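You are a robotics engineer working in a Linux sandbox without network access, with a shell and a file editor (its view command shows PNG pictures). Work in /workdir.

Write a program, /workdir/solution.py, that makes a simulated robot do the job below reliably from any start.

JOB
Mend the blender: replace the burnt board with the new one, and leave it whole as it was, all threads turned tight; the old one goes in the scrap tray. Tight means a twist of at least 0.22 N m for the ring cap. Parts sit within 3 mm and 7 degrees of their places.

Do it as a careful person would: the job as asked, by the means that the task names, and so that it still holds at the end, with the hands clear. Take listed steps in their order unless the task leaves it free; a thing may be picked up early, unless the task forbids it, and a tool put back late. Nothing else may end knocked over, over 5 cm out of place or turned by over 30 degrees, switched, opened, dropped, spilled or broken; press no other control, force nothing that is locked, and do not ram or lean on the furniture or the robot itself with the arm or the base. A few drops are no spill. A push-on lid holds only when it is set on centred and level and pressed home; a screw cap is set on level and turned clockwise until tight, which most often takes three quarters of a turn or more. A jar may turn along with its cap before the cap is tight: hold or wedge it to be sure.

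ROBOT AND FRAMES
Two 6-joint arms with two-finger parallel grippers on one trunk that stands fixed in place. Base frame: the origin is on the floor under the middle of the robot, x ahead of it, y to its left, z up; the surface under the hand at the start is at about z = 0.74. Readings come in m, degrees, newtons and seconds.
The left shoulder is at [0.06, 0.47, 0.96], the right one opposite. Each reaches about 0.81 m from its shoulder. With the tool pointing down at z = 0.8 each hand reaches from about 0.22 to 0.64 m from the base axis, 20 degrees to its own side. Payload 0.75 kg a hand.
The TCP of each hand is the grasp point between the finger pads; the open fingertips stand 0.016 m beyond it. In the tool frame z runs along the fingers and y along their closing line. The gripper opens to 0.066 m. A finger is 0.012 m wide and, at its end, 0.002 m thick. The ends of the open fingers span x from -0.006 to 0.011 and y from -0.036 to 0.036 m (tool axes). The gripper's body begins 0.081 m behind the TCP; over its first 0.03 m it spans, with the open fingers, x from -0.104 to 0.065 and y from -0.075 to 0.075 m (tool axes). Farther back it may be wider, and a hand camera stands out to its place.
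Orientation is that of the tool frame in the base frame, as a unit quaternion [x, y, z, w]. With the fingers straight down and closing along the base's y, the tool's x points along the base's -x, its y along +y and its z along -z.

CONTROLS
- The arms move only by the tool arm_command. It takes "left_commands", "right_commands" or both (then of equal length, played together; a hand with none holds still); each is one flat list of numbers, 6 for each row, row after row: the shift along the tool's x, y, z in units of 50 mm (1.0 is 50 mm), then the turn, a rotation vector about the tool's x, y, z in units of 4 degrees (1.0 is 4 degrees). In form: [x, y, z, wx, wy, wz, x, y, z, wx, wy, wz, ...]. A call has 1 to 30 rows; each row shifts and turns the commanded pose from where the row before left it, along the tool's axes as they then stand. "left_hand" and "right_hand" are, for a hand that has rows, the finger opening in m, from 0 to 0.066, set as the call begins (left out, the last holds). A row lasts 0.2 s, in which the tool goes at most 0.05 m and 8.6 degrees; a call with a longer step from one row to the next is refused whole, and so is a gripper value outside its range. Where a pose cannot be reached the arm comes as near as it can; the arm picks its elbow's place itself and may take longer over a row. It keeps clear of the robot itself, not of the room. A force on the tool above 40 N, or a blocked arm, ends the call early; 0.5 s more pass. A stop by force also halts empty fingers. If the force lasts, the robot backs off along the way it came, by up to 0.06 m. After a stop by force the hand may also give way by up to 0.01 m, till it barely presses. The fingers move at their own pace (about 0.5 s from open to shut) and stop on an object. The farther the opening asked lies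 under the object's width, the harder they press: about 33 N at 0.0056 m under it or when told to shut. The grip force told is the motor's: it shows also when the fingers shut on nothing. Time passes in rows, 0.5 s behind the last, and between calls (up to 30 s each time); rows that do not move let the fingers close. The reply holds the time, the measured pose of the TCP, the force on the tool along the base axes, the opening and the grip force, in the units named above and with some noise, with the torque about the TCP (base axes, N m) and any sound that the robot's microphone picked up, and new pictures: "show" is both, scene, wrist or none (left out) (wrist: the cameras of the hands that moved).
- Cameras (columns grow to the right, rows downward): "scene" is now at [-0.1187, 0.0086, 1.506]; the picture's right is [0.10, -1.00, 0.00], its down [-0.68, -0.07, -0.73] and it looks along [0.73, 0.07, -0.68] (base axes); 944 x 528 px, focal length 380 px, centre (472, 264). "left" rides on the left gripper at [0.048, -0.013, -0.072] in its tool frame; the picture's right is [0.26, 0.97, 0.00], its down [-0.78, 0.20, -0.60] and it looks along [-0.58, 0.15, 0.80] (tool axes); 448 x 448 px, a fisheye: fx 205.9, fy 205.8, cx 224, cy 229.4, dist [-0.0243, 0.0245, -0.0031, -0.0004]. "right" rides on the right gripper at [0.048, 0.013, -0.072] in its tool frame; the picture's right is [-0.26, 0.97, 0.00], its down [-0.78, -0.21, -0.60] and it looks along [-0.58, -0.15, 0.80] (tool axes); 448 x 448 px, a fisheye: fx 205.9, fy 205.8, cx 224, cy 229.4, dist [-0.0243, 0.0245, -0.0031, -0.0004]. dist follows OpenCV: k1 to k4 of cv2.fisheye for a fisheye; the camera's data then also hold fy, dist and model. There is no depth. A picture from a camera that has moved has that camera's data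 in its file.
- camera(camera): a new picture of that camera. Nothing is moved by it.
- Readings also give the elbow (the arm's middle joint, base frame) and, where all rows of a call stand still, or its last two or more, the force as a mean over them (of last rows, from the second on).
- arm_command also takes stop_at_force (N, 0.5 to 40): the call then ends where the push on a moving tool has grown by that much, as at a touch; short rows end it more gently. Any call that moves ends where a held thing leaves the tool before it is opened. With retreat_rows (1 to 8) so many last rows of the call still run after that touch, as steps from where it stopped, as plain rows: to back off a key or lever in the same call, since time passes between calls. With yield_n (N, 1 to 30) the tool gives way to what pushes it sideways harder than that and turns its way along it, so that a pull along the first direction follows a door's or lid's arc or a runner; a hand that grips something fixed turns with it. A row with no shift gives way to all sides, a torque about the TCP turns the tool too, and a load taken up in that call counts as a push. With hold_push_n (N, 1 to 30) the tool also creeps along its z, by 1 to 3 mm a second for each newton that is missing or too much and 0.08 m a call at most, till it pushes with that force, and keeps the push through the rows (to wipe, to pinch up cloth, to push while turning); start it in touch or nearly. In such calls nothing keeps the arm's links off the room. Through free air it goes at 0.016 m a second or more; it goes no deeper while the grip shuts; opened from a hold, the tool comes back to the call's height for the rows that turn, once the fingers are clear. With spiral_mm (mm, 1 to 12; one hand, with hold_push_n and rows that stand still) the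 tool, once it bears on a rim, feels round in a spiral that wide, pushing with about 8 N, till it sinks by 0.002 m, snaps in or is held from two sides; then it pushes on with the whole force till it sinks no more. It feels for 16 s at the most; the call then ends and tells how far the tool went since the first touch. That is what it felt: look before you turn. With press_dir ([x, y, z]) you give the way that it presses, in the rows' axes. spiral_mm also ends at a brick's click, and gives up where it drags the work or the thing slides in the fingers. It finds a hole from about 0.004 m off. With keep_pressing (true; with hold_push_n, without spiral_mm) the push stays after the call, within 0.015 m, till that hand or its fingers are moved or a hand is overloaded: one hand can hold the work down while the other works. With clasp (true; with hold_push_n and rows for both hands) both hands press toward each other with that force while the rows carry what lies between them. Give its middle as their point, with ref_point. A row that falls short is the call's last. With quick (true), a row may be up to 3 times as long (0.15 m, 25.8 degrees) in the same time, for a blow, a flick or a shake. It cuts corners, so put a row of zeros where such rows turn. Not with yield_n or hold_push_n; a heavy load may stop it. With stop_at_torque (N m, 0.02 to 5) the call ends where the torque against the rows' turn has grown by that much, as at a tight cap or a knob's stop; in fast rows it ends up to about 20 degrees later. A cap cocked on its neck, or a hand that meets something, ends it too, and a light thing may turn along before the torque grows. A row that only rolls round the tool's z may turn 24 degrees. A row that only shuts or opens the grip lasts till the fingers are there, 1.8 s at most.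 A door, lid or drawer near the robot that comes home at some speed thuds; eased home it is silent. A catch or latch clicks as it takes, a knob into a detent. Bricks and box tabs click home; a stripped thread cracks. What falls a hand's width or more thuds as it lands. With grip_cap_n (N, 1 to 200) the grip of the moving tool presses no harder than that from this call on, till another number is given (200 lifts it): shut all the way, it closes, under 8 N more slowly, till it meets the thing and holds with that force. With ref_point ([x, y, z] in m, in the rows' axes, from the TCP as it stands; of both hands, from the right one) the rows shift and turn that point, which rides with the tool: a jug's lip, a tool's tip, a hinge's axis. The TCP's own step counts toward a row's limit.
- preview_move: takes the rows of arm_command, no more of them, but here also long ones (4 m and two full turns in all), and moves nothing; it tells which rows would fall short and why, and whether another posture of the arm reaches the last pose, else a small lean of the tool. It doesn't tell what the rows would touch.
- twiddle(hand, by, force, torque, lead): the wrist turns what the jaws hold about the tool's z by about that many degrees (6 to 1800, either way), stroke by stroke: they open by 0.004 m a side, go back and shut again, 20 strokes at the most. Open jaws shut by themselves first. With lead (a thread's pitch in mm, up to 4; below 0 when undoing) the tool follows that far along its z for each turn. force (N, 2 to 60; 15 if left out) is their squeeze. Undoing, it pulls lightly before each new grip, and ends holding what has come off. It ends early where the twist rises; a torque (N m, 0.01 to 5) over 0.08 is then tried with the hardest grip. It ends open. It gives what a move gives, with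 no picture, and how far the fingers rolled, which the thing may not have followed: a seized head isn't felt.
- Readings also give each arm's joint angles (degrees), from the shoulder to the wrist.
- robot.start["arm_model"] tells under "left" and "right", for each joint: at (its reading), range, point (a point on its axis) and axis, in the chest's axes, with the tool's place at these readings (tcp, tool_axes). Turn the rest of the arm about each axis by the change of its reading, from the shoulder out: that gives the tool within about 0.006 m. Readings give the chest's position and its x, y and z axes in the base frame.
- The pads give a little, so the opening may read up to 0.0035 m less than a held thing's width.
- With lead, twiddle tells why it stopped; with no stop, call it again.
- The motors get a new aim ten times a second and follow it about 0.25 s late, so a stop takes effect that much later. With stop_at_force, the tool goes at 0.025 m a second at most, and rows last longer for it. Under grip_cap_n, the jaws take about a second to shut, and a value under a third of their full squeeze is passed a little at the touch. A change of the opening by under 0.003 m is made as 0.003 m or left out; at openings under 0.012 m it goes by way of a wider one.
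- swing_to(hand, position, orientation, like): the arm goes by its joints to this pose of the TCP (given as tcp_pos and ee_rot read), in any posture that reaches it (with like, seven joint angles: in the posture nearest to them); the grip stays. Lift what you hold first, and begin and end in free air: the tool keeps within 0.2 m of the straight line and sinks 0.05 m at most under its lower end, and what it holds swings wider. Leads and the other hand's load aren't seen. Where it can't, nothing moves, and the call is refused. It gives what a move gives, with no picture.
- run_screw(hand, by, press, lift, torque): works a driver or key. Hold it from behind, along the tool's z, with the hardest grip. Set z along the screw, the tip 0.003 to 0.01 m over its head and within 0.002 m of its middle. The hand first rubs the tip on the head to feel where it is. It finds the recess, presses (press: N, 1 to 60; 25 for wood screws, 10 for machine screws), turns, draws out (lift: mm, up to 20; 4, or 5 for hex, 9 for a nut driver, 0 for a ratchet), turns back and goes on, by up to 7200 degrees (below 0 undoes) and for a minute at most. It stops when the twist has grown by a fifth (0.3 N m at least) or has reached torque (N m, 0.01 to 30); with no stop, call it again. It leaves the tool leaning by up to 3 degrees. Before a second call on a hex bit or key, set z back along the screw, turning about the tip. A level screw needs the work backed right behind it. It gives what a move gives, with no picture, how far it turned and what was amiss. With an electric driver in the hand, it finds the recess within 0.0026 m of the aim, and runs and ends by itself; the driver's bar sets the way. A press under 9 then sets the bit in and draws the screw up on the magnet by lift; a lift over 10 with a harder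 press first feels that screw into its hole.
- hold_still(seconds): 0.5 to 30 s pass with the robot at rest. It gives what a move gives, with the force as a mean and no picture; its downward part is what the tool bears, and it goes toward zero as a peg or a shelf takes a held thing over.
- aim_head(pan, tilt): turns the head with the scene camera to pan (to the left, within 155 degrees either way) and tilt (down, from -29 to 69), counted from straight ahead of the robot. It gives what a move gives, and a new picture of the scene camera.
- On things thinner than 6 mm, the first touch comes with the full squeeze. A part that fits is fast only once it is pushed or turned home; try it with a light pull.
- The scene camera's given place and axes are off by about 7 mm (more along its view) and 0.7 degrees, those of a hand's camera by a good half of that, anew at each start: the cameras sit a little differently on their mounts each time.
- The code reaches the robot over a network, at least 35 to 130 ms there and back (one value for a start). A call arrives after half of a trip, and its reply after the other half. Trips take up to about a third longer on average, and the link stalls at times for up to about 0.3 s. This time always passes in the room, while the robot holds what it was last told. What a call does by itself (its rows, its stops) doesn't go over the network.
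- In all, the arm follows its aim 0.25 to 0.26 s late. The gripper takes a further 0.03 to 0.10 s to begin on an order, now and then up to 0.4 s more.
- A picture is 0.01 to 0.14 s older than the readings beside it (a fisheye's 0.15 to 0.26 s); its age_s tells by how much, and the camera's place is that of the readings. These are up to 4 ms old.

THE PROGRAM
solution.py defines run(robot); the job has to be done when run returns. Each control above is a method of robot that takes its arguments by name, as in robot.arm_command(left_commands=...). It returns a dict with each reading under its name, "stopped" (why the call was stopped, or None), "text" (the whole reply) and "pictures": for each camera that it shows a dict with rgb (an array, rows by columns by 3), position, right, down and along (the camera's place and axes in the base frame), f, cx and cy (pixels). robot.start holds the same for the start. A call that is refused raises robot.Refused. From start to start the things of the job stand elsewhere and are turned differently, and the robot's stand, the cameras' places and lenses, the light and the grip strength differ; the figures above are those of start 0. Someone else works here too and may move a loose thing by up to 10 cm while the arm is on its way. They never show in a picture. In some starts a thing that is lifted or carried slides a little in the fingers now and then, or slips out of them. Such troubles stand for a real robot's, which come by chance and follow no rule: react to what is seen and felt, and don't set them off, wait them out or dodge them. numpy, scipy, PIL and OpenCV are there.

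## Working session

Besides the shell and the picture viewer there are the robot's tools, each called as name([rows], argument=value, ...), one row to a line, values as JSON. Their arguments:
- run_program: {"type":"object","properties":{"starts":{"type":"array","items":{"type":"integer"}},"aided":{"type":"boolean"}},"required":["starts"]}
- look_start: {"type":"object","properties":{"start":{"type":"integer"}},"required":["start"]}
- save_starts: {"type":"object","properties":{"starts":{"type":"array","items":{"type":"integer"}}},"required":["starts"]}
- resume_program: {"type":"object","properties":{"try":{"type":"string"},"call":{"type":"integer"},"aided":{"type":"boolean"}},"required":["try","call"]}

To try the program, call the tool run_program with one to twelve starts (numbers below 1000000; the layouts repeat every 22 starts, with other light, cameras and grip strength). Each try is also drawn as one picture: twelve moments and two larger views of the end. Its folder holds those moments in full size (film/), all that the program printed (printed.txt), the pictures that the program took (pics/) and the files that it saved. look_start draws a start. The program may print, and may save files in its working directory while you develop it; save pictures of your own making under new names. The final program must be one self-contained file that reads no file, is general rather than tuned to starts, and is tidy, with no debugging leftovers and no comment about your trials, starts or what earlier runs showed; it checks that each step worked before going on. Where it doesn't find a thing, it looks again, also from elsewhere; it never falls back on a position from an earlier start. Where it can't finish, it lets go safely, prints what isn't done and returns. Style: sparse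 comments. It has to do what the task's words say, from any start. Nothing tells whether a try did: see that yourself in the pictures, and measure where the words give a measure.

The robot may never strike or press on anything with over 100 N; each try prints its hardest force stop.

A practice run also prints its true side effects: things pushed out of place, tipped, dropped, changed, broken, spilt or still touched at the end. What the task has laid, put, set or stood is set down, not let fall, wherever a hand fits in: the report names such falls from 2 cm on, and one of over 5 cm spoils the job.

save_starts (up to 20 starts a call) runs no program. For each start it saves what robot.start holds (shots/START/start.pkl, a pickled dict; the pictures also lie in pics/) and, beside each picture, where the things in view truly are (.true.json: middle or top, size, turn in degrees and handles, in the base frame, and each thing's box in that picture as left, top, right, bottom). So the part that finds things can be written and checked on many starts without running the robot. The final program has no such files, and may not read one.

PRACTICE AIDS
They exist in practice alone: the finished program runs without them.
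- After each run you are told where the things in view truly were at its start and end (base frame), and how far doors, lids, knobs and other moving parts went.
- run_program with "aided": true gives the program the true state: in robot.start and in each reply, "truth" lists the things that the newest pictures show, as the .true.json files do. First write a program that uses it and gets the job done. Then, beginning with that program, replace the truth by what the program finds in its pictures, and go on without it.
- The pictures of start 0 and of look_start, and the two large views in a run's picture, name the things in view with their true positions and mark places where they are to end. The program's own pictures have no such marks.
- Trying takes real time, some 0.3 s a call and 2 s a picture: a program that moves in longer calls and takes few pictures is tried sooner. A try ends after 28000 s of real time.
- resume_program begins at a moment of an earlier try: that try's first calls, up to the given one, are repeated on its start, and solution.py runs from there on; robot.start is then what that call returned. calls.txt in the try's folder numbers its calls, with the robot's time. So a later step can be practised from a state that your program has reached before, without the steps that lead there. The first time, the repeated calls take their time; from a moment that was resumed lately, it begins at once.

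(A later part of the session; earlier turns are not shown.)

```bash
cd /workdir && cat src/10_geom.py src/20_arm.py
```

```text
"""Mends the blender: opens it, swaps the burnt board for the new one and closes it again.

Poses are pairs (position, axes) in the base frame, in metres; angles are degrees unless they are joint angles.
"""
from contextlib import suppress
from itertools import combinations, pairwise, product, takewhile

import cv2
import numpy as np
from scipy.optimize import least_squares, lsq_linear
from scipy.spatial import ConvexHull, KDTree
from scipy.spatial.transform import Rotation

EX, EY, EZ = np.eye(3)
FLAT = np.array([1.0, 1.0, 0.0])
DOWN = np.diag([-1.0, 1.0, -1.0])
TABLE = 0.74


class Trouble(Exception):
    """A step could not be done."""


class Resistance(Trouble):
    """A turn was stopped by the torque against it."""


def turn(vector):
    return Rotation.from_rotvec(vector).as_matrix()


def about(axis, degrees):
    return turn(np.asarray(axis) * np.radians(degrees))


def rotvec(R):
    return Rotation.from_matrix(R).as_rotvec()


def norm(v):
    return np.linalg.norm(v, axis=-1)


def unit(v):
    return v / (norm(v)[..., None] + 1e-12)


def bearing(v):
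    return np.degrees(np.arctan2(v[1], v[0]))


def heading(degrees):
    return about(EZ, degrees)[:, 0]


def wrap(degrees, period=360):
    return (degrees + period / 2) % period - period / 2


def at_height(p, z):
    return np.array([p[0], p[1], z])


def leaning(azimuth, lean, roll=0):
    """Tool axes with the fingers leaning from straight down toward the azimuth."""
    return about(EZ, azimuth) @ about(EY, -lean) @ DOWN @ about(EZ, roll)


def between(start, end, step, angle):
    """Poses on the straight way from one pose to another."""
    spin = rotvec(end[1] @ start[1].T)
    n = int(np.ceil(max(norm(end[0] - start[0]) / step, np.degrees(norm(spin)) / angle, 1)))
    return [(start[0] + (end[0] - start[0]) * t, turn(spin * t) @ start[1]) for t in np.arange(1, n + 1) / n]


def lattice(*axes):
    return np.array(list(product(*axes)), float)


def outside(planes, points):
    """How far the points lie outside a convex solid, at the least."""
    return (points @ planes[:, :3].T + planes[:, 3]).max(1)


# Arm kinematics: joint places in the upright zero posture, from the shoulder.
SHOULDER = {"left": np.array([0.06, 0.47, 0.96]), "right": np.array([0.06, -0.47, 0.96])}
HANDED = {"left": -1.0, "right": 1.0}
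ELBOW, FOREARM, HAND = np.array([0.0596, 0, 0.3]), 0.3, 0.1997
LINKS = np.array([[0, 0, 0], ELBOW, [0, 0, 0], [0, 0, FOREARM], [0, 0, 0], [0, 0, HAND]])
LIMITS = np.radians([[-172, -101, 14, -172, -102, -172], [172, 69, 175, 172, 123, 172]])
EASY = np.radians([0, 0, 90, 0, 60, 0])

# Hand geometry in tool axes; a finger has its pad at y = 0.
FINGER = np.vstack([lattice((-0.002, 0.009), (0, 0.002), [0.0165]), lattice((-0.016, 0.018), (0, 0.02), [-0.025]),
                    lattice((-0.028, 0.023), (0, 0.044), (-0.045, -0.081))])
SOLIDS = [np.vstack([lattice((-0.032, 0.032), (-0.075, 0.075), (-0.081, -0.125)), lattice([0.045], [0], (-0.081, -0.125))]),
          lattice((-0.108, -0.03), (-0.028, 0.028), (-0.081, -0.15)), lattice((0.03, 0.066), (-0.03, 0.03), (-0.062, -0.1)),
          lattice((-0.04, 0.04), (-0.04, 0.04), (-0.125, -0.23))]
FINGER_PLANES, *SOLID_PLANES = [ConvexHull(corners).equations for corners in [FINGER] + SOLIDS]
PAD, OPEN = np.array([0.0036, 0, 0.0115]), 0.066


def fingers(width):
    return [(FINGER + EY * width / 2) * [1, side, 1] for side in (1, -1)]


def chain(side, q):
    """Tool position, tool axes, joint places and joint axes at the joint angles q."""
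    p, R, places, axes = SHOULDER[side], np.eye(3), [], []
    for i, (angle, link) in enumerate(zip(q, LINKS)):
        c, s = np.cos(angle), np.sin(angle)
        places.append(p)
        if i in (0, 3, 5):
            s *= HANDED[side]
            axes.append(R[:, 2] * HANDED[side])
            R = R @ [[c, -s, 0], [s, c, 0], [0, 0, 1]]
        else:
            axes.append(R[:, 1])
            R = R @ [[c, 0, s], [0, 1, 0], [-s, 0, c]]
        p = p + R @ link
    return p, R, np.array(places), np.array(axes)


def lag(side, q):
    """Reading minus command while a joint moves in its positive and in its negative sense; it grows with the links' levers."""
    p, _, places, _ = chain(side, q)
    upper, fore, tool = np.diff(np.vstack([places[[0, 2, 4]], p]), axis=0) @ unit((places[4] - places[0]) * FLAT)
    return np.radians([[-0.11, 1.35 * upper + 0.4 * tool, -0.04, -0.05, 0.9 * tool - 0.16, -0.1],
                       [0.14, 0.55 + 5.35 * upper + 3.5 * fore + tool, 0.65 + 0.4 * tool, 0.05, 0.3 + 0.65 * tool, 0.1]])


def inverse(side, p, R):
    """The two sets of joint angles for a tool pose; none if it is out of reach."""
    wrist = p - HAND * R[:, 2] - SHOULDER[side]
    upper, skew = norm(ELBOW), np.arctan2(ELBOW[0], ELBOW[2])
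    cosine = (wrist @ wrist - upper**2 - FOREARM**2) / (2 * upper * FOREARM)
    if abs(cosine) > 1:
        return np.zeros((0, 6))
    bend, pan = np.arccos(cosine), np.arctan2(wrist[1], wrist[0])
    rise = np.arctan2(norm(wrist[:2]), wrist[2]) - skew
    rise -= np.arctan2(FOREARM * np.sin(bend), upper + FOREARM * np.cos(bend))
    M = (turn(EZ * pan) @ turn(EY * (rise + bend + skew))).T @ R
    a, b, c = np.arctan2(M[1, 2], M[0, 2]), np.arccos(np.clip(M[2, 2], -1, 1)), np.arctan2(M[2, 1], -M[2, 0])
    s = HANDED[side]
    return np.array([[s * pan, rise, bend + skew, s * a, b, s * c],
                     [s * pan, rise, bend + skew, s * a + np.pi, -b, s * c + np.pi]])


class Arm:
    """One arm, moved in calibrated coordinates with its joint friction made up for."""

    def __init__(self, robot, readings, side):
        self.robot, self.readings, self.side = robot, readings, side
        self.offset, self.shift = np.zeros(6), np.zeros(3)
        self.command, self.clearing, self.heard = self.joints(), None, ""
        p, R = self.pose()
        lens = readings["pictures"][side]
        self.eye = (lens["position"] - p) @ R, R.T @ np.array([lens["right"], lens["down"], lens["along"]]).T

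    def read(self, name):
        return self.readings[f"{self.side}_{name}"]

    def joints(self):
        q = np.radians(np.delete(self.read("joint angles"), 2))
        p, _, places, axes = chain(self.side, q)
        J = np.cross(axes, p - places)
        return q + J @ np.linalg.solve(J.T @ J + 0.03 * np.eye(3), self.read("tcp_pos") - p)

    def pose(self, q=None):
        p, R, _, _ = chain(self.side, (self.joints() if q is None else q) + self.offset)
        return p + self.shift, R

    def outward(self, p):
        return bearing(p - self.shift - SHOULDER[self.side])

    def solve(self, p, R, near=EASY):
        options = wrap(inverse(self.side, p - self.shift, R) - self.offset, 2 * np.pi)
        options = options[((options > LIMITS[0]) & (options < LIMITS[1])).all(1)]
        return options[abs(options - near).sum(1).argmin()] if len(options) else None

    def reaches(self, *poses):
        """Whether the poses are in reach with room to spare at every joint, the wrist well bent and always one way."""
        q = [self.solve(*pose) for pose in poses]
        if any(angles is None for angles in q):
            return False
        spare, wrist = np.minimum(q - LIMITS[0], LIMITS[1] - q), np.array(q)[:, 4]
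        return (spare > np.radians([5, 3, 12, 8, 5, 8])).all() and (wrist * np.sign(wrist[0]) > 0.22).all()

    def ease(self, *poses):
        """The least bend of the elbow in these poses, counted up to an ample one."""
        return min(50, *[np.degrees(self.solve(*pose)[2]) for pose in poses])

    def clearance(self, q, obstacles, width, load=None):
        """Least distance of hand, load and forearm from the obstacles (points with radii), and of the hand from the table."""
        p, R, places, _ = chain(self.side, q + self.offset)
        local = (obstacles[:, :3] - p - self.shift) @ R
        gaps = [outside(FINGER_PLANES, np.c_[local[:, 0], abs(local[:, 1]) - width / 2, local[:, 2]])]
        gaps += [outside(planes, local) for planes in SOLID_PLANES + ([] if load is None else [load.equations])]
        along, seen = unit(places[4] - places[2]), obstacles[:, :3] - self.shift - places[2]
        gaps.append(norm(seen - np.clip(seen @ along, 0, FOREARM)[:, None] * along) - 0.04)
        above = p[2] + self.shift[2] + (np.vstack(SOLIDS) @ R[2]).min() - TABLE - 0.008
        return np.min(gaps - obstacles[:, 3], initial=above)

    def bulk(self):
        """Points with radii that cover the hand and forearm."""
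        p, R, places, _ = chain(self.side, self.joints() + self.offset)
        corners = [(a + b) / 2 for solid in SOLIDS + fingers(self.read("grip_width")) for a, b in product(solid, solid)]
        shell, forearm = np.unique(np.round(corners, 2), axis=0) @ R.T + p, np.linspace(*places[[4, 2]], 7)
        return np.vstack([np.c_[points + self.shift, np.full(len(points), r)] for points, r in ((shell, 0.008), (forearm, 0.045))])

    def rows(self, a, b):
        """The rows from one joint command to another, each with the command at its end."""
        (p, R), (p1, R1) = chain(self.side, a)[:2], chain(self.side, b)[:2]
        row = np.r_[R.T @ (p1 - p) / 0.05, np.degrees(rotvec(R.T @ R1)) / 4]
        if norm(row[:3]) < 0.8 and norm(row[3:]) < 2.1 and abs(b - a).max() < 0.15:
            return [(row, b)]
        return self.rows(a, (a + b) / 2) + self.rows((a + b) / 2, b)

    def send(self, commands, still=2, **options):
        """Plays joint commands as rows of tool motion."""
        stops = [self.command, *commands]
        stops += stops[-1:] * still
        rows = [row for a, b in zip(stops, stops[1:]) for row in self.rows(a, b)]
        for i in range(0, len(rows), 30):
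            part, ends = zip(*rows[i:i + 30])
            reply = self.robot.arm_command(**{f"{self.side}_commands": np.ravel(part).tolist()}, **options)
            self.readings.update(reply)
            self.heard += "".join(line for line in reply["text"].splitlines() if line.startswith("heard"))
            self.command = self.joints() if reply["stopped"] else ends[-1]
            if reply["stopped"]:
                raise (Resistance if "torque" in reply["stopped"] else Trouble)(f"{self.side} arm: {reply['stopped']}")

    def plan(self, poses):
        path = [self.joints()]
        for p, R in poses:
            q = self.solve(p, R, path[-1])
            if q is None or abs(q - path[-1]).max() > 1.5:
                raise Trouble(f"the {self.side} arm cannot reach {p.round(3)}")
            path.append(q)
        return path[1:]

    def track(self, path, **options):
        """Follows joint angles, leading each joint by its friction."""
        at, command, commands, sense = self.joints(), self.command, [], np.zeros(6)
        for q in path:
            moving, lags = np.sign(q - at) * (abs(q - at) > 6e-4), lag(self.side, q)
            lead = np.where(moving > 0, *lags)
            if (moving * (moving - sense)).any():
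                commands.append(np.where(moving != 0, at - 0.85 * lead - 0.15 * lags.mean(0), command))
            at, sense = np.where(moving != 0, q, at), np.where(moving != 0, moving, sense)
            command = np.where(moving != 0, q - lead, command)
            commands.append(command)
        self.send(commands, **options)

    def line(self, p, R, step=0.02):
        """Goes straight to a pose; returns by how much the tool stays off it."""
        self.track(self.plan(between(self.pose(), (p, R), step, 5)))
        return self.pose()[0] - p

    def error(self, p, R, point=PAD):
        at, axes = self.pose()
        return at + axes @ point - p - R @ point

    def bears(self):
        return self.read("wrist_force")[2] > 8

    def eased(self, p, R, point):
        """Shoulder and elbow overshoot when they reverse; a pose close to the given one that spares them this, if there is one."""
        q = self.joints()
        goal, (_, _, places, axes) = self.solve(p, R, q), chain(self.side, q + self.offset)
        J = np.hstack([np.cross(axes, p - self.shift + R @ point - places) / 0.0006, axes / 0.02]).T
        for spared in ([1, 2], [1]) if goal is not None and abs(goal - q).max() < 0.1 else ():
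            sense = np.isin(range(6), spared) * (self.command - self.slack(q))
            step = lsq_linear(J, J @ (goal - q), (np.where(sense > 0, 0, -1), np.where(sense < 0, 0, 1)), "bvls")
            if step.cost < 0.5:
                return self.pose(q + step.x)
        return p, R

    def steer(self, p, R, point, gain=0.3):
        """Goes to a pose and returns the error at a point of the tool; what the joints miss by is made up for next time."""
        aim = self.eased(p, R, point)
        self.line(*aim)
        error, q = self.error(p, R, point), self.joints()
        if not self.bears():
            self.command = self.command + gain * (q - self.solve(*aim, q)) * (2 if norm(error) > 0.006 else 1)
        return error

    def settle(self, p, R, within=0.001, point=PAD):
        for _ in range(4):
            error = norm(self.steer(p, R, point) * [1, 1, 0.6])
            if error < within:
                break
        if error > 0.006:
            raise Trouble(f"the {self.side} hand does not get to {p.round(3)}")

    def lower(self, p, R, to=0.0, point=PAD, step=0.003, guided=0.0):
        """Comes down in short steps to a height above a pose, or until the tool bears on something; returns its height."""
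        level = height = self.error(p, R, point)[2]
        for _ in range(int((height - to) / step) + 4):
            level = max(min(level, height) - step, to)
            before, height = height, level + self.steer(p + EZ * level, R, point, 0.3 * (level > guided))[2]
            if height < to + 0.001 or height - level > 0.007 or (self.bears() and before - height < 0.6 * step):
                break
        return height

    def slack(self, q):
        """The command under which no joint creeps."""
        return q - lag(self.side, q).mean(0)

    def relax(self, **options):
        self.send([self.slack(self.joints())], **options)

    def swing(self, q):
        """Goes to the joint angles by the robot's own planning, after which the command is known exactly."""
        p, R = chain(self.side, q)[:2]
        like = np.insert(np.degrees(q), 2, 0).tolist()
        self.readings.update(self.robot.swing_to(
            hand=self.side, position=p.tolist(), orientation=Rotation.from_matrix(R).as_quat().tolist(), like=like))
        self.command = q

    def resync(self):
        """The robot's commanded pose drifts as rows turn and shift it; this sets it anew where the arm is."""
        with suppress(self.robot.Refused):
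            self.swing(self.slack(self.joints()))

    def ascent(self, q):
        """Postures that take the hand straight up as far as it goes, and from there back over the shoulder."""
        while True:
            yield q
            p, R = self.pose(q)
            wrist = p - self.shift - HAND * R[:, 2] - SHOULDER[self.side]
            spare = np.sqrt(max(0.603**2 - (wrist[2] + 0.03)**2, 0)) - norm(wrist[:2])
            higher = self.solve(p + EZ * 0.03 + unit(wrist * FLAT) * min(spare, 0), R, q)
            if higher is None or abs(higher - q).max() > 0.6 or p[2] > 1.05:
                break
            q = higher
        yield from np.linspace(q, np.r_[q[0], np.radians([-20, 95]), q[3:]], 9)[1:]

    def route(self, goal, obstacles, load):
        """Joint angles that lead to the goal clear of the obstacles, as low as may be."""
        start, width = self.joints(), self.read("grip_width")
        tips = np.vstack(fingers(width) + ([] if load is None else [load.points]))

        def room(q):
            p, R = self.pose(q)
            return min(self.clearance(q, obstacles, width, load), p[2] + (tips @ R[2]).min() - TABLE)

        def clear(q):
            return room(q) >= min(0.025, *[gap - 0.003 + 0.15 * norm(self.pose(q)[0] - p) for gap, p in ends])

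        def crossing(a, b):
            """The wrist passes its stretched posture by the pitch joint alone."""
            near = min(a, b, key=lambda q: abs(q[4]))
            return [a] + [np.r_[near[:4], 0.2 * np.sign(q[4]), near[5]] for q in (a, b) if a[4] * b[4] < 0] + [b]

        ends = [(room(q), self.pose(q)[0]) for q in (start, goal)]
        up, down = [list(takewhile(lambda q: room(q) > min(gap - 0.004, 0.008), self.ascent(q)))
                    for q, (gap, _) in zip((start, goal), ends)]
        for i, j in sorted(product(range(len(up)), range(len(down))), key=lambda pair: sum(pair) + 0.1 * max(pair)):
            stops = crossing(up[i], down[j])
            steps = np.vstack([np.linspace(a, b, int(abs(b - a).max() / 0.04) + 2) for a, b in zip(stops, stops[1:])])
            if all(clear(q) for k in range(8) for q in steps[k::8]):
                return up[1:i] + stops + down[:j][::-1]
        raise Trouble(f"the {self.side} arm finds no way to {ends[1][1].round(3)}")

    def travel(self, p, R, obstacles, load=None):
        goal = self.solve(p, R)
        if goal is None:
            raise Trouble(f"the {self.side} arm cannot reach {p.round(3)}")
        self.clearing = None
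        self.send([self.slack(q) for q in self.route(goal, obstacles, load)])
        if abs(self.joints() - goal).max() > 0.2:
            self.swing(self.slack(goal))
        self.resync()
        self.clearing = p, R

    def rise(self, z):
        """Goes straight up to a height, or as far as the arm reaches."""
        p, R = self.pose()
        self.track(self.plan(takewhile(self.reaches, between((p, R), (at_height(p, max(z, p[2])), R), 0.007, 5))))

    def withdraw(self):
        """Goes up, and then back to the last pose in free air."""
        if self.clearing:
            self.rise(self.clearing[0][2])
            self.line(*self.clearing, 0.01)

    def grip(self, width):
        self.send([], still=3, **{f"{self.side}_hand": float(width)})
        return self.read("grip_width")

    def look(self):
        self.relax(show="wrist")
        return Shot(self.readings["pictures"][self.side], self)
```

```bash
cd /workdir && cat src/60_job.py
```

```text
PITCH, THREAD, FIRM = 0.00125, 0.004, 0.3
TIP = EX * 0.026
STROKE = LOW, HIGH = -60, 60


def lying(spot, yaw, back_up):
    """The pose of a board on the table; on its parts it lies a little aslant."""
    if back_up:
        return at_height(spot, TABLE + 0.0072), about(EZ, yaw) @ about(EY, 4)
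    return at_height(spot, TABLE + 0.0008), about(EZ, yaw) @ OVERTURNED


def flat_grasp(back_up, yaw, lean, roll):
    """A grasp on a lying board, by its edges or its ends; for one that lies flat the fingertips touch the table."""
    axes, by_ends = leaning(yaw, lean, roll), yaw % 180 != 0
    sink = -((FINGER - PAD) @ axes[2]).min()
    if back_up:
        return np.array([0 if by_ends else -0.011, 0, sink - (0.004 if by_ends else 0.0055)]), axes
    return np.array([0 if by_ends else -0.016, 0, 0.0015 - sink]), OVERTURNED @ axes


def span(grasp):
    return 0.052 if abs(grasp[1][0, 1]) > 0.7 else 0.03


class Job(Bench):
    """The steps of the repair. Each can be begun anew after a mishap."""

    def __init__(self, robot):
        super().__init__(robot)
        self.burnt.seated, self.facing, self.holding, self.seats = True, 0, False, {}

    def can_take(self, arm, thing, p, R, grasp):
        pose = hand(p, R, grasp)
        return self.fits(arm, [pose, raised(pose, 0.045)], min(span(grasp) + 0.018, OPEN), self.obstacles(thing))

    def flat_grasps(self, arm, board, p, R, yaws=(0, 180, 90, 270)):
        for yaw, lean, roll in sorted(product(yaws, (0, 15, 25, 35, 43), (0, 180)), key=lambda way: (way[0] % 180, way[1])):
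            grasp = flat_grasp(R[2, 2] > 0, yaw, lean, roll)
            if self.can_take(arm, board, p, R, grasp):
                yield grasp

    def laying(self, arm, board, grasp, taker, useful):
        """A place and turn in which a hand can lay a board down so that it is of use to the hand that takes it next."""
        near = self.nest.p + ([-0.1, 0.3, 0] if arm is taker is self.left else [-0.12, -0.1, 0])
        for spot in self.spots(near, 0.06, board)[:60]:
            yaws = np.arange(0, 360, 20)
            for yaw in yaws[abs(wrap(yaws - self.left.outward(spot) + 90)).argsort()]:
                p, R = lying(spot, yaw, grasp[1][2, 2] < 0)
                if self.can_take(arm, board, p, R, grasp) and useful(p, R):
                    return p, R
        return None

    def in_block(self, yaw):
        """The pose of a board that stands in the block with its bare back toward the yaw, counted from the block's."""
        return self.block.p + EZ * 0.015, self.block.R @ about(EZ, yaw) @ UPRIGHT

    def in_slot(self):
        return self.body.p + self.body.R @ [-0.006, 0, 0.026], self.body.R @ UPRIGHT

    def entering(self):
        """The pose of the held board in the slot, a little aslant if the arm falls short of the upright one."""
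        p, R = self.in_slot()
        for axes in [R @ about(EY, -tilt) for tilt in range(8)]:
            pose = p + (R - axes) @ TIP, axes
            if self.left.reaches(raised(hand(*pose, self.board.grasp), 0.025)):
                return pose
        raise Trouble("the slot is out of reach")

    def standing_plan(self, p, R):
        """A slanting grasp on the lying new board with which it can be stood in the block, and the way it then faces."""
        for lean, yaw in product((39, 34, 29), (180, 0)):
            grasp = flat_grasp(R[2, 2] > 0, 0, lean, 180)
            if self.can_take(self.left, self.board, p, R, grasp):
                poses = [raised(hand(*self.in_block(yaw), grasp), height) for height in (0, 0.03)]
                if self.fits(self.left, poses, 0.046, self.obstacles(self.board)):
                    return grasp, yaw
        return None

    def scrapping_plan(self, p, R):
        """A grasp on the lying burnt board with which the right hand can lay it in the tray, and its pose there."""
        right, tray = self.right, self.tray
        for grasp in self.flat_grasps(right, self.burnt, p, R, (0, 180)):
            for yaw in np.arange(0, 360, 15):
                place = raised(lying(tray.p, right.outward(tray.p) + yaw, R[2, 2] > 0), 0.004)
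                if self.can_take(right, self.burnt, *place, grasp):
                    return grasp, place
        return None

    def top_grasp(self, p, R):
        """The easiest grasp from above on the standing board with which it goes into the blender."""
        options = []
        for roll, lean in product((180, 0), range(-15, 25, 3)):
            grasp = np.array([-0.019, 0, -0.001]), UPRIGHT.T @ leaning(0, lean, roll)
            poses = [raised(hand(*place, grasp), height) for place in ((p, R), self.in_slot()) for height in (0, 0.025)]
            if self.left.reaches(*poses[:2]) and self.left.reaches(*poses[2:]):
                options.append((abs(lean) / 2 - roll - self.left.ease(*poses), grasp))
        return min(options, key=lambda option: option[0])[1] if options else None

    def round_grasp(self, p, depth, height, turns=()):
        """A grasp with which the left arm can lift and turn a round part: upright, but leaning to keep the elbow bent."""
        left, other, options = self.left, self.right.bulk(), []
        for lean, swing in product(range(0, 44, 4), (0, -25, -50) if self.holding else [0]):
            grasp = -EZ * depth, leaning(swing, lean)
            poses = [hand(p + EZ * h, self.radial(p, a), grasp) for h, a in [(0, 0), (height, 0), *product([THREAD], turns)]]
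            if self.fits(left, poses, 0.056, other, 0.002):
                options.append((lean - swing / 10 - left.ease(*poses), grasp))
        if not options:
            raise Trouble("the blender is out of the left arm's reach")
        return min(options, key=lambda option: option[0])[1]

    def radial(self, p, turned=0):
        return about(EZ, self.left.outward(p) + turned)

    def seat(self, thing, place, tip, rim, aim=None, tries=12):
        """Lowers a thing past the rim of its seat, which it meets that far above it; where it bears on that, tries beside."""
        arm = thing.arm
        for k in range(tries):
            p, R = place()
            pose = hand(p + heading(137.5 * k) * 0.0006 * k**0.5, R, thing.grasp)
            arm.settle(*raised(pose, rim + 0.006), 0.0015, thing.in_tool(tip))
            height = arm.lower(*pose, -0.008, thing.in_tool(tip), guided=rim)
            if height < min(0.004, 0.6 * rim):
                return
            if aim and abs(height - rim) < 0.004:
                aim.p = aim.p + EZ * (height - rim) / 2
            arm.line(*raised(pose, rim + 0.012), 0.004)
            shot = self.check_hold(thing)
            if aim:
                self.glance(shot, aim)
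        raise Trouble(f"the {thing.name} does not go into its place")

    def move_over(self, board, viewer, taker, plan):
        """Lays a board, with whichever hand gets at it, where there is a plan for it."""
        for arm in self.arms:
            if next(self.flat_grasps(arm, board, board.p, board.R), None):
                if arm is not viewer:
                    viewer = self.find(board, arm)
                for grasp in self.flat_grasps(arm, board, board.p, board.R):
                    place = self.laying(arm, board, grasp, taker, plan)
                    if place:
                        self.take(arm, board, grasp, span(grasp))
                        self.lift(board, EZ * 0.03)
                        return self.put(board, *place)
        raise Trouble(f"neither hand can get at the {board.name}")

    def take_up(self, board, viewer, arm, plan):
        """Picks a lying board up by a plan, moving it first if there is none; returns the rest of the plan."""
        if not plan(board.p, board.R):
            self.move_over(board, viewer, arm, plan)
            viewer = None
        if viewer is not arm:
            self.find(board, arm)
        if not plan(board.p, board.R):
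            raise Trouble(f"the {board.name} does not lie well")
        grasp, rest = plan(board.p, board.R)
        self.take(arm, board, grasp, span(grasp))
        self.lift(board, EZ * 0.04)
        return rest

    def stand(self):
        """Stands the held new board in the block."""
        board, left = self.board, self.left
        self.travel(left, raised(hand(*self.in_block(self.facing), board.grasp), 0.04))
        for height in (0.035, 0.024):
            left.settle(*raised(hand(*self.in_block(self.facing), board.grasp), height), 0.003)
            self.glance(self.check_hold(board), self.block)
        self.seat(board, lambda: self.in_block(self.facing), TIP, 0.011, self.block)
        self.let_go(board, *self.in_block(self.facing))

    def stand_board(self):
        """Stands the new board in the block, contacts down, so that it can be taken from above."""
        self.find(self.block, self.left)
        self.facing = self.take_up(self.board, self.find(self.board), self.left, self.standing_plan)
        self.stand()

    def holding_pose(self, foot):
        """Where the right hand grips the blender from the side, as deep, low and level as it reaches."""
        right, azimuth = self.right, self.right.outward(foot)
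        for short, height, lean in product((-0.005, -0.001, 0.003, 0.005), (0.075, 0.09, 0.108), (90, 86, 82)):
            R = leaning(azimuth, lean)
            p = foot + EZ * height - R @ PAD - heading(azimuth) * short
            q = right.solve(p, R)
            if q is not None and q[1] < LIMITS[1, 1] - 0.01 and q[4] < -0.18:
                return p, R
        return None

    def hold_body(self):
        """The right hand holds the body down in its nest, if it reaches that far."""
        right, foot, azimuth = self.right, self.nest.p, self.right.outward(self.nest.p)
        back, outline = -heading(azimuth), np.vstack([NEST, placed(SEAM, 0, self.nest.R.T @ about(EZ, azimuth))])
        pose = self.holding_pose(foot + back * 0.012)
        if not pose:
            return
        self.travel(right, (pose[0] + back * 0.058, pose[1]))
        right.grip(OPEN)
        right.settle(pose[0] + back * 0.043, pose[1], 0.002)
        shot, spread = right.look(), [0.006, 0.006, 0.004, 0.3, 0.3, 2]
        support, foot, _ = max((refine(outline, [shot], foot + shift, self.nest.R, spread, (10, 6, 3, 2, 2))
                                for shift in np.vstack([np.eye(3), -np.eye(3)]) * 0.006), key=lambda fit: fit[0])
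        pose = self.holding_pose(foot)
        if pose and support > 0.35:
            right.settle(pose[0] + back * 0.025, pose[1], 0.0015)
            right.line(*pose, 0.005)
            right.relax()
            self.holding = 0.052 < right.grip(0) < 0.06
            right.relax()
        if not self.holding:
            self.release_body()

    def release_body(self):
        self.right.grip(OPEN)
        self.holding = False
        self.right.withdraw()
        self.retire(self.right)

    def sight(self, part):
        """Finds a round part and tells whether it is on the blender; the first time, notes how it sits there."""
        self.find(part, self.left)
        if part not in self.seats:
            self.seats[part] = part.p, self.radial(part.p)
            part.R = self.radial(part.p)
        part.R, part.seated = about(EZ, bearing(part.R[:, 0])), part.p[2] > BODY_TOP
        return part.seated

    def sits(self, part, margin=0.0018):
        """Whether a part is seen on the blender, and no higher than it was."""
        seated = self.sight(part)
        log('sits', part.name, mm(part.p - self.seats[part][0]))
        return seated and part.p[2] < self.seats[part][0][2] + margin

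    def pull_off(self, part, aside=0.0):
        """Lifts a part a little and, if the shell is seen to stay behind, right off; tells whether it came."""
        left = self.left
        before, (p, R) = left.look(), left.pose()
        for shift in (aside, aside + EZ * 0.013, EZ * 0.013):
            short = -left.line(p + shift, R, 0.002)[2]
        after, facing = left.look(), about(EZ, bearing(part.p - before.camera()[0]))
        wall = np.array([circle(0.025, -depth, LIGHT, 120)[45:76, :3] for depth in np.arange(0.013, 0.06, 0.002)]) @ facing.T + part.p
        stayed, followed = [abs(after.sample(shot.project(wall)) - before.sample(before.project(wall))).mean() for shot in (after, before)]
        log('pull', stayed, followed, short)
        if short > 0.006 or followed < 0.8 * stayed:
            left.line(p, R, 0.003)
            return False
        self.lift(part, EZ * 0.023)
        return True

    def park(self, part):
        for spot in self.spots(self.nest.p + [0.01, 0.4, 0], 0.075):
            p = at_height(spot, part.rest)
            pose = hand(p, self.radial(p), part.grasp)
            if self.fits(self.left, [pose, raised(pose, 0.06)], OPEN, self.surroundings(self.left), 0.01):
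                return self.put(part, p, self.radial(p))
        raise Trouble(f"there is no room for the {part.name}")

    def remove_knob(self):
        """Pulls the knob off; a body that is not held is wedged in its nest by a push to the side."""
        knob = self.knob
        if self.sight(knob):
            self.retire(self.left)
            self.hold_body()
            self.take(self.left, knob, self.round_grasp(knob.p, 0.004, 0.04), 0.038)
            if not self.pull_off(knob, knob.R[:, 1] * (0 if self.holding else 0.017)):
                raise Trouble("the knob does not come off")
            self.park(knob)
            self.release_body()

    def wind(self, grasp, start, end, step=6, **options):
        """Turns the hand about the ring cap's axis."""
        angles = np.linspace(start, end, int(abs(end - start) / step) + 2)[1:]
        self.left.track(self.left.plan([hand(self.ring.p, self.radial(self.ring.p, a), grasp) for a in angles]), **options)

    def regrip(self, grasp, start, end):
        left, ring = self.left, self.ring
        left.relax()
        left.grip(OPEN)
        self.wind(grasp, start, end)
        left.resync()
        left.settle(*hand(ring.p, self.radial(ring.p, end), grasp), 0.0015)
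        left.relax()
        left.grip(0)
        if not ring.gripped():
            raise Trouble("the fingers have lost the ring cap")

    def take_ring(self):
        ring = self.ring
        ring.R, grasp = self.radial(ring.p), self.round_grasp(self.seats[ring][0], 0.005, 0.04, STROKE)
        self.take(self.left, ring, grasp, 0.052)
        return grasp

    def remove_ring(self):
        ring = self.ring
        if not self.sight(ring):
            return
        grasp, at = self.take_ring(), 0
        risen, top = ring.p[2] - self.seats[ring][0][2], self.seats[ring][0][2] + THREAD
        undone = 360 * max(risen - 0.001, 0) / PITCH
        while undone < 2500:
            self.wind(grasp, at, HIGH)
            ring.p, undone = at_height(ring.p, min(ring.p[2] + PITCH * (HIGH - at) / 360, top)), undone + HIGH - at
            at = 0 if undone > 1250 and at else LOW
            self.regrip(grasp, HIGH, at)
            if at == 0:
                ring.attach(self.left)
                if self.pull_off(ring):
                    return self.park(ring)
                self.regrip(grasp, 0, 0)
        raise Trouble("the ring cap does not come off")

    def take_shell(self):
        shell = self.shell
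        self.take(self.left, shell, self.round_grasp(self.seats[shell][0], 0.012, 0.115), 0.053)
        self.lift(shell, EZ * 0.012, 0.002)
        self.lift(shell, EZ * 0.1)

    def remove_shell(self):
        if self.sight(self.shell):
            self.take_shell()
            self.park(self.shell)

    def remove_burnt(self):
        """Draws the burnt board out of its slot and lays it down for the right hand."""
        burnt, body, left = self.burnt, self.body, self.left
        if not burnt.seated:
            return
        self.find(body, left)
        burnt.p, burnt.R = self.in_slot()
        grasp = np.array([-0.014, 0, -0.002]), UPRIGHT.T @ leaning(0, 55)
        place = self.laying(left, burnt, grasp, self.right, self.scrapping_plan)
        if not place:
            raise Trouble("there is no room to hand the burnt board over")
        self.take(left, burnt, grasp, 0.03, body)
        self.lift(burnt, EZ * 0.02, 0.003)
        self.lift(burnt, body.R @ [-0.04, 0, 0.01])
        self.put(burnt, *place)

    def scrapped(self):
        return (abs((self.burnt.p - self.tray.p) @ self.tray.R)[:2] < [0.05, 0.07]).all()

    def scrap_burnt(self):
        burnt, tray, right = self.burnt, self.tray, self.right
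        self.find(tray, right)
        viewer = self.find(burnt)
        if not self.scrapped():
            self.put(burnt, *self.take_up(burnt, viewer, right, self.scrapping_plan), tray)
            self.find(burnt, right)
        if not self.scrapped():
            raise Trouble("the burnt board is not in the tray")

    def find_standing_board(self):
        self.find(self.block, self.left)
        self.facing += 180 * (self.in_block(self.facing)[1][:, 2] @ self.board.R[:, 2] < 0)
        self.board.p, self.board.R = self.in_block(self.facing)

    def draw_block(self):
        """Draws the block, by the board in it, just near enough for a grasp from above."""
        board, block, left = self.board, self.block, self.left
        toward = unit((SHOULDER["left"] - board.p) * FLAT)
        need = next(by for by in np.arange(0, 0.2, 0.004) if self.top_grasp(board.p + toward * by, board.R))
        way = toward * (need + 0.009)
        self.take(left, board, board.grasp, 0.03, block)
        left.line(left.pose()[0] + way + EZ * 0.002, left.pose()[1], 0.003)
        block.p = block.p + way
        self.let_go(board, *self.in_block(self.facing))
        self.find_standing_board()

    def fit_board(self):
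        board, body, left = self.board, self.body, self.left
        if not board.seated:
            self.stand_board()
        self.find(body, left)
        self.find_standing_board()
        if not self.top_grasp(board.p, board.R):
            self.draw_block()
        grasp = self.top_grasp(board.p, board.R)
        if not grasp:
            raise Trouble("the board block is too far away")
        self.take(left, board, grasp, 0.03, self.block)
        self.lift(board, EZ * 0.035, 0.004)
        self.check_hold(board)
        p, R = raised(hand(*self.entering(), board.grasp), 0.025)
        self.travel(left, (p + body.R @ [-0.045, 0, 0.008], R))
        left.line(p - body.R[:, 0] * 0.006, R, 0.008)
        self.glance(self.check_hold(board), body)
        self.seat(board, self.entering, TIP, 0.011, body)
        self.let_go(board, *self.in_slot())
        shot, foot = left.look(), lattice((0.003, 0.006, 0.009), (-0.011, -0.008, 0.008, 0.011), [0]) @ board.R.T + board.p
        red, green, _ = np.median(shot.sample(shot.project(foot[None]))[0], axis=0)
        log('mounted', red, green)
        if green < 1.2 * red:
            board.p, board.seated = at_height(board.p, board.rest), False
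            raise Trouble("the new board is not in the slot")

    def bring(self, part, p, R, height):
        self.travel(self.left, raised(hand(p, R, part.grasp), height))
        self.left.settle(*raised(hand(p, R, part.grasp), height - 0.005), 0.002)
        self.check_hold(part)

    def place_on(self, part, below):
        """The pose that a part had on the blender, over the axis of the one below it."""
        p, R = self.seats[part]
        return at_height(below.p, p[2]), R

    def fit_shell(self):
        shell, left, foot = self.shell, self.left, -EZ * 0.075
        p, R = self.place_on(shell, self.body)
        if self.sits(shell):
            return
        self.take_shell()
        self.bring(shell, p, R, 0.113)
        if left.lower(*hand(p, R, shell.grasp), 0.022, shell.in_tool(foot), 0.007) > 0.03:
            raise Trouble("the shell does not go over the board")
        self.check_hold(shell)
        self.seat(shell, lambda: (p, R), foot, 0.006, tries=6)
        self.let_go(shell, p, R)
        if not self.sits(shell):
            raise Trouble("the shell does not sit right")

    def set_ring(self):
        ring = self.ring
        p, R = raised(self.place_on(ring, self.shell), THREAD)
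        self.take_ring()
        self.lift(ring, EZ * 0.04)
        self.bring(ring, p, R, 0.038)
        self.seat(ring, lambda: (p, R), -EZ * 0.012, 0.018)
        self.let_go(ring, p, R)
        if not self.sight(ring):
            raise Trouble("the ring cap is not on the blender")

    def screw(self, grasp, start):
        """Turns the ring cap slowly clockwise, to the stroke's end or until it resists firmly; returns the angle reached."""
        left = self.left
        with suppress(Resistance):
            for a, b in pairwise(np.linspace(start, LOW, 4)):
                twist = -left.pose()[1][:, 2] @ left.read("wrist_torque")
                if twist > FIRM + 0.05:
                    return a
                self.wind(grasp, a, b, 2, stop_at_torque=float(np.clip(FIRM + 0.05 - twist, 0.1, FIRM)))
        return wrap(bearing(left.pose()[1] @ grasp[1][0]) - left.outward(self.ring.p))

    def tighten(self):
        """Screws the ring cap down until it resists in two grips running, then eases the body off the nest's key."""
        ring, grasp, start, resisted = self.ring, self.take_ring(), 0, False
        for _ in range(18):
            end = self.screw(grasp, start)
            if resisted and end > start - 20:
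                self.left.relax()
                self.wind(grasp, end, end + 3, 1)
                return self.let_go(ring, ring.p, ring.R)
            ring.p = at_height(ring.p, max(ring.p[2] - PITCH * (start - end) / 360, self.seats[ring][0][2]))
            self.regrip(grasp, end, HIGH)
            start, resisted = HIGH, end > LOW + 5
        raise Trouble("the ring cap does not get tight")

    def fit_ring(self):
        if not self.sight(self.ring):
            self.set_ring()
        self.tighten()
        if not self.sits(self.ring, 0.0025):
            self.remove_ring()
            raise Trouble("the ring cap does not go all the way down")

    def set_knob(self):
        knob, self.left.heard = self.knob, ""
        p, R = self.place_on(knob, self.ring)
        self.take(self.left, knob, self.round_grasp(p, 0.004, 0.04), 0.038)
        self.lift(knob, EZ * 0.04)
        self.bring(knob, p, R, 0.033)
        self.seat(knob, lambda: (p, R), -EZ * 0.013, 0.009)
        self.let_go(knob, p, R)
        if not self.sight(knob):
            raise Trouble("the knob is not on the blender")

    def fit_knob(self):
        """Sets the knob on and presses it with the fingertips until it snaps home."""
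        knob, left = self.knob, self.left
        if not self.sight(knob):
            self.set_knob()
        p, R = self.place_on(knob, knob)
        pose = hand(p, R, self.round_grasp(p, -0.005, 0.04))
        self.travel(left, raised(pose, 0.03))
        left.grip(0.012)
        left.settle(*raised(pose, 0.012), 0.002)
        for depth in np.arange(0, 0.0145, 0.002):
            if "snap" not in left.heard and left.read("wrist_force")[2] < 30:
                left.line(*raised(pose, -depth), 0.002)
        left.withdraw()
        if not self.sits(knob, 0.0025 if "snap" in left.heard else 0.0008):
            raise Trouble("the knob does not snap home")

    def rest(self):
        self.retire(*self.arms)

    def recover(self):
        """Gets both hands empty and into free air."""
        for arm in self.arms:
            thing = self.held(arm)
            if thing and not thing.seated and not thing.gripped():
                thing.follow()
                above = thing in self.seats and norm((thing.p - self.seats[thing][0])[:2]) < 0.02
                thing.p = self.seats[thing][0] if above else at_height(thing.p, thing.rest)
            if thing and (thing.seated or not thing.gripped()):
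                thing.arm = None
            if not self.held(arm):
                arm.relax()
                arm.grip(min(arm.read("grip_width") + 0.016, OPEN))
            arm.withdraw()
        self.holding = False
        for thing in filter(None, map(self.held, self.arms)):
            if thing in self.seats:
                self.park(thing)
            elif place := self.laying(thing.arm, thing, thing.grasp, thing.arm, lambda p, R: True):
                self.put(thing, *place)
            else:
                self.stand()

    def persist(self, step):
        """Tries a step several times; tells whether it was done."""
        for attempt in range(5):
            try:
                if attempt:
                    self.recover()
                step()
                return True
            except Exception as trouble:
                print(f"{step.__name__}: {trouble}")
                log(traceback.format_exc())
        return False

    def steps(self):
        return [self.survey, self.stand_board, self.remove_knob, self.remove_ring, self.remove_shell, self.remove_burnt,
                self.scrap_burnt, self.fit_board, self.fit_shell, self.fit_ring, self.fit_knob, self.rest]
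```

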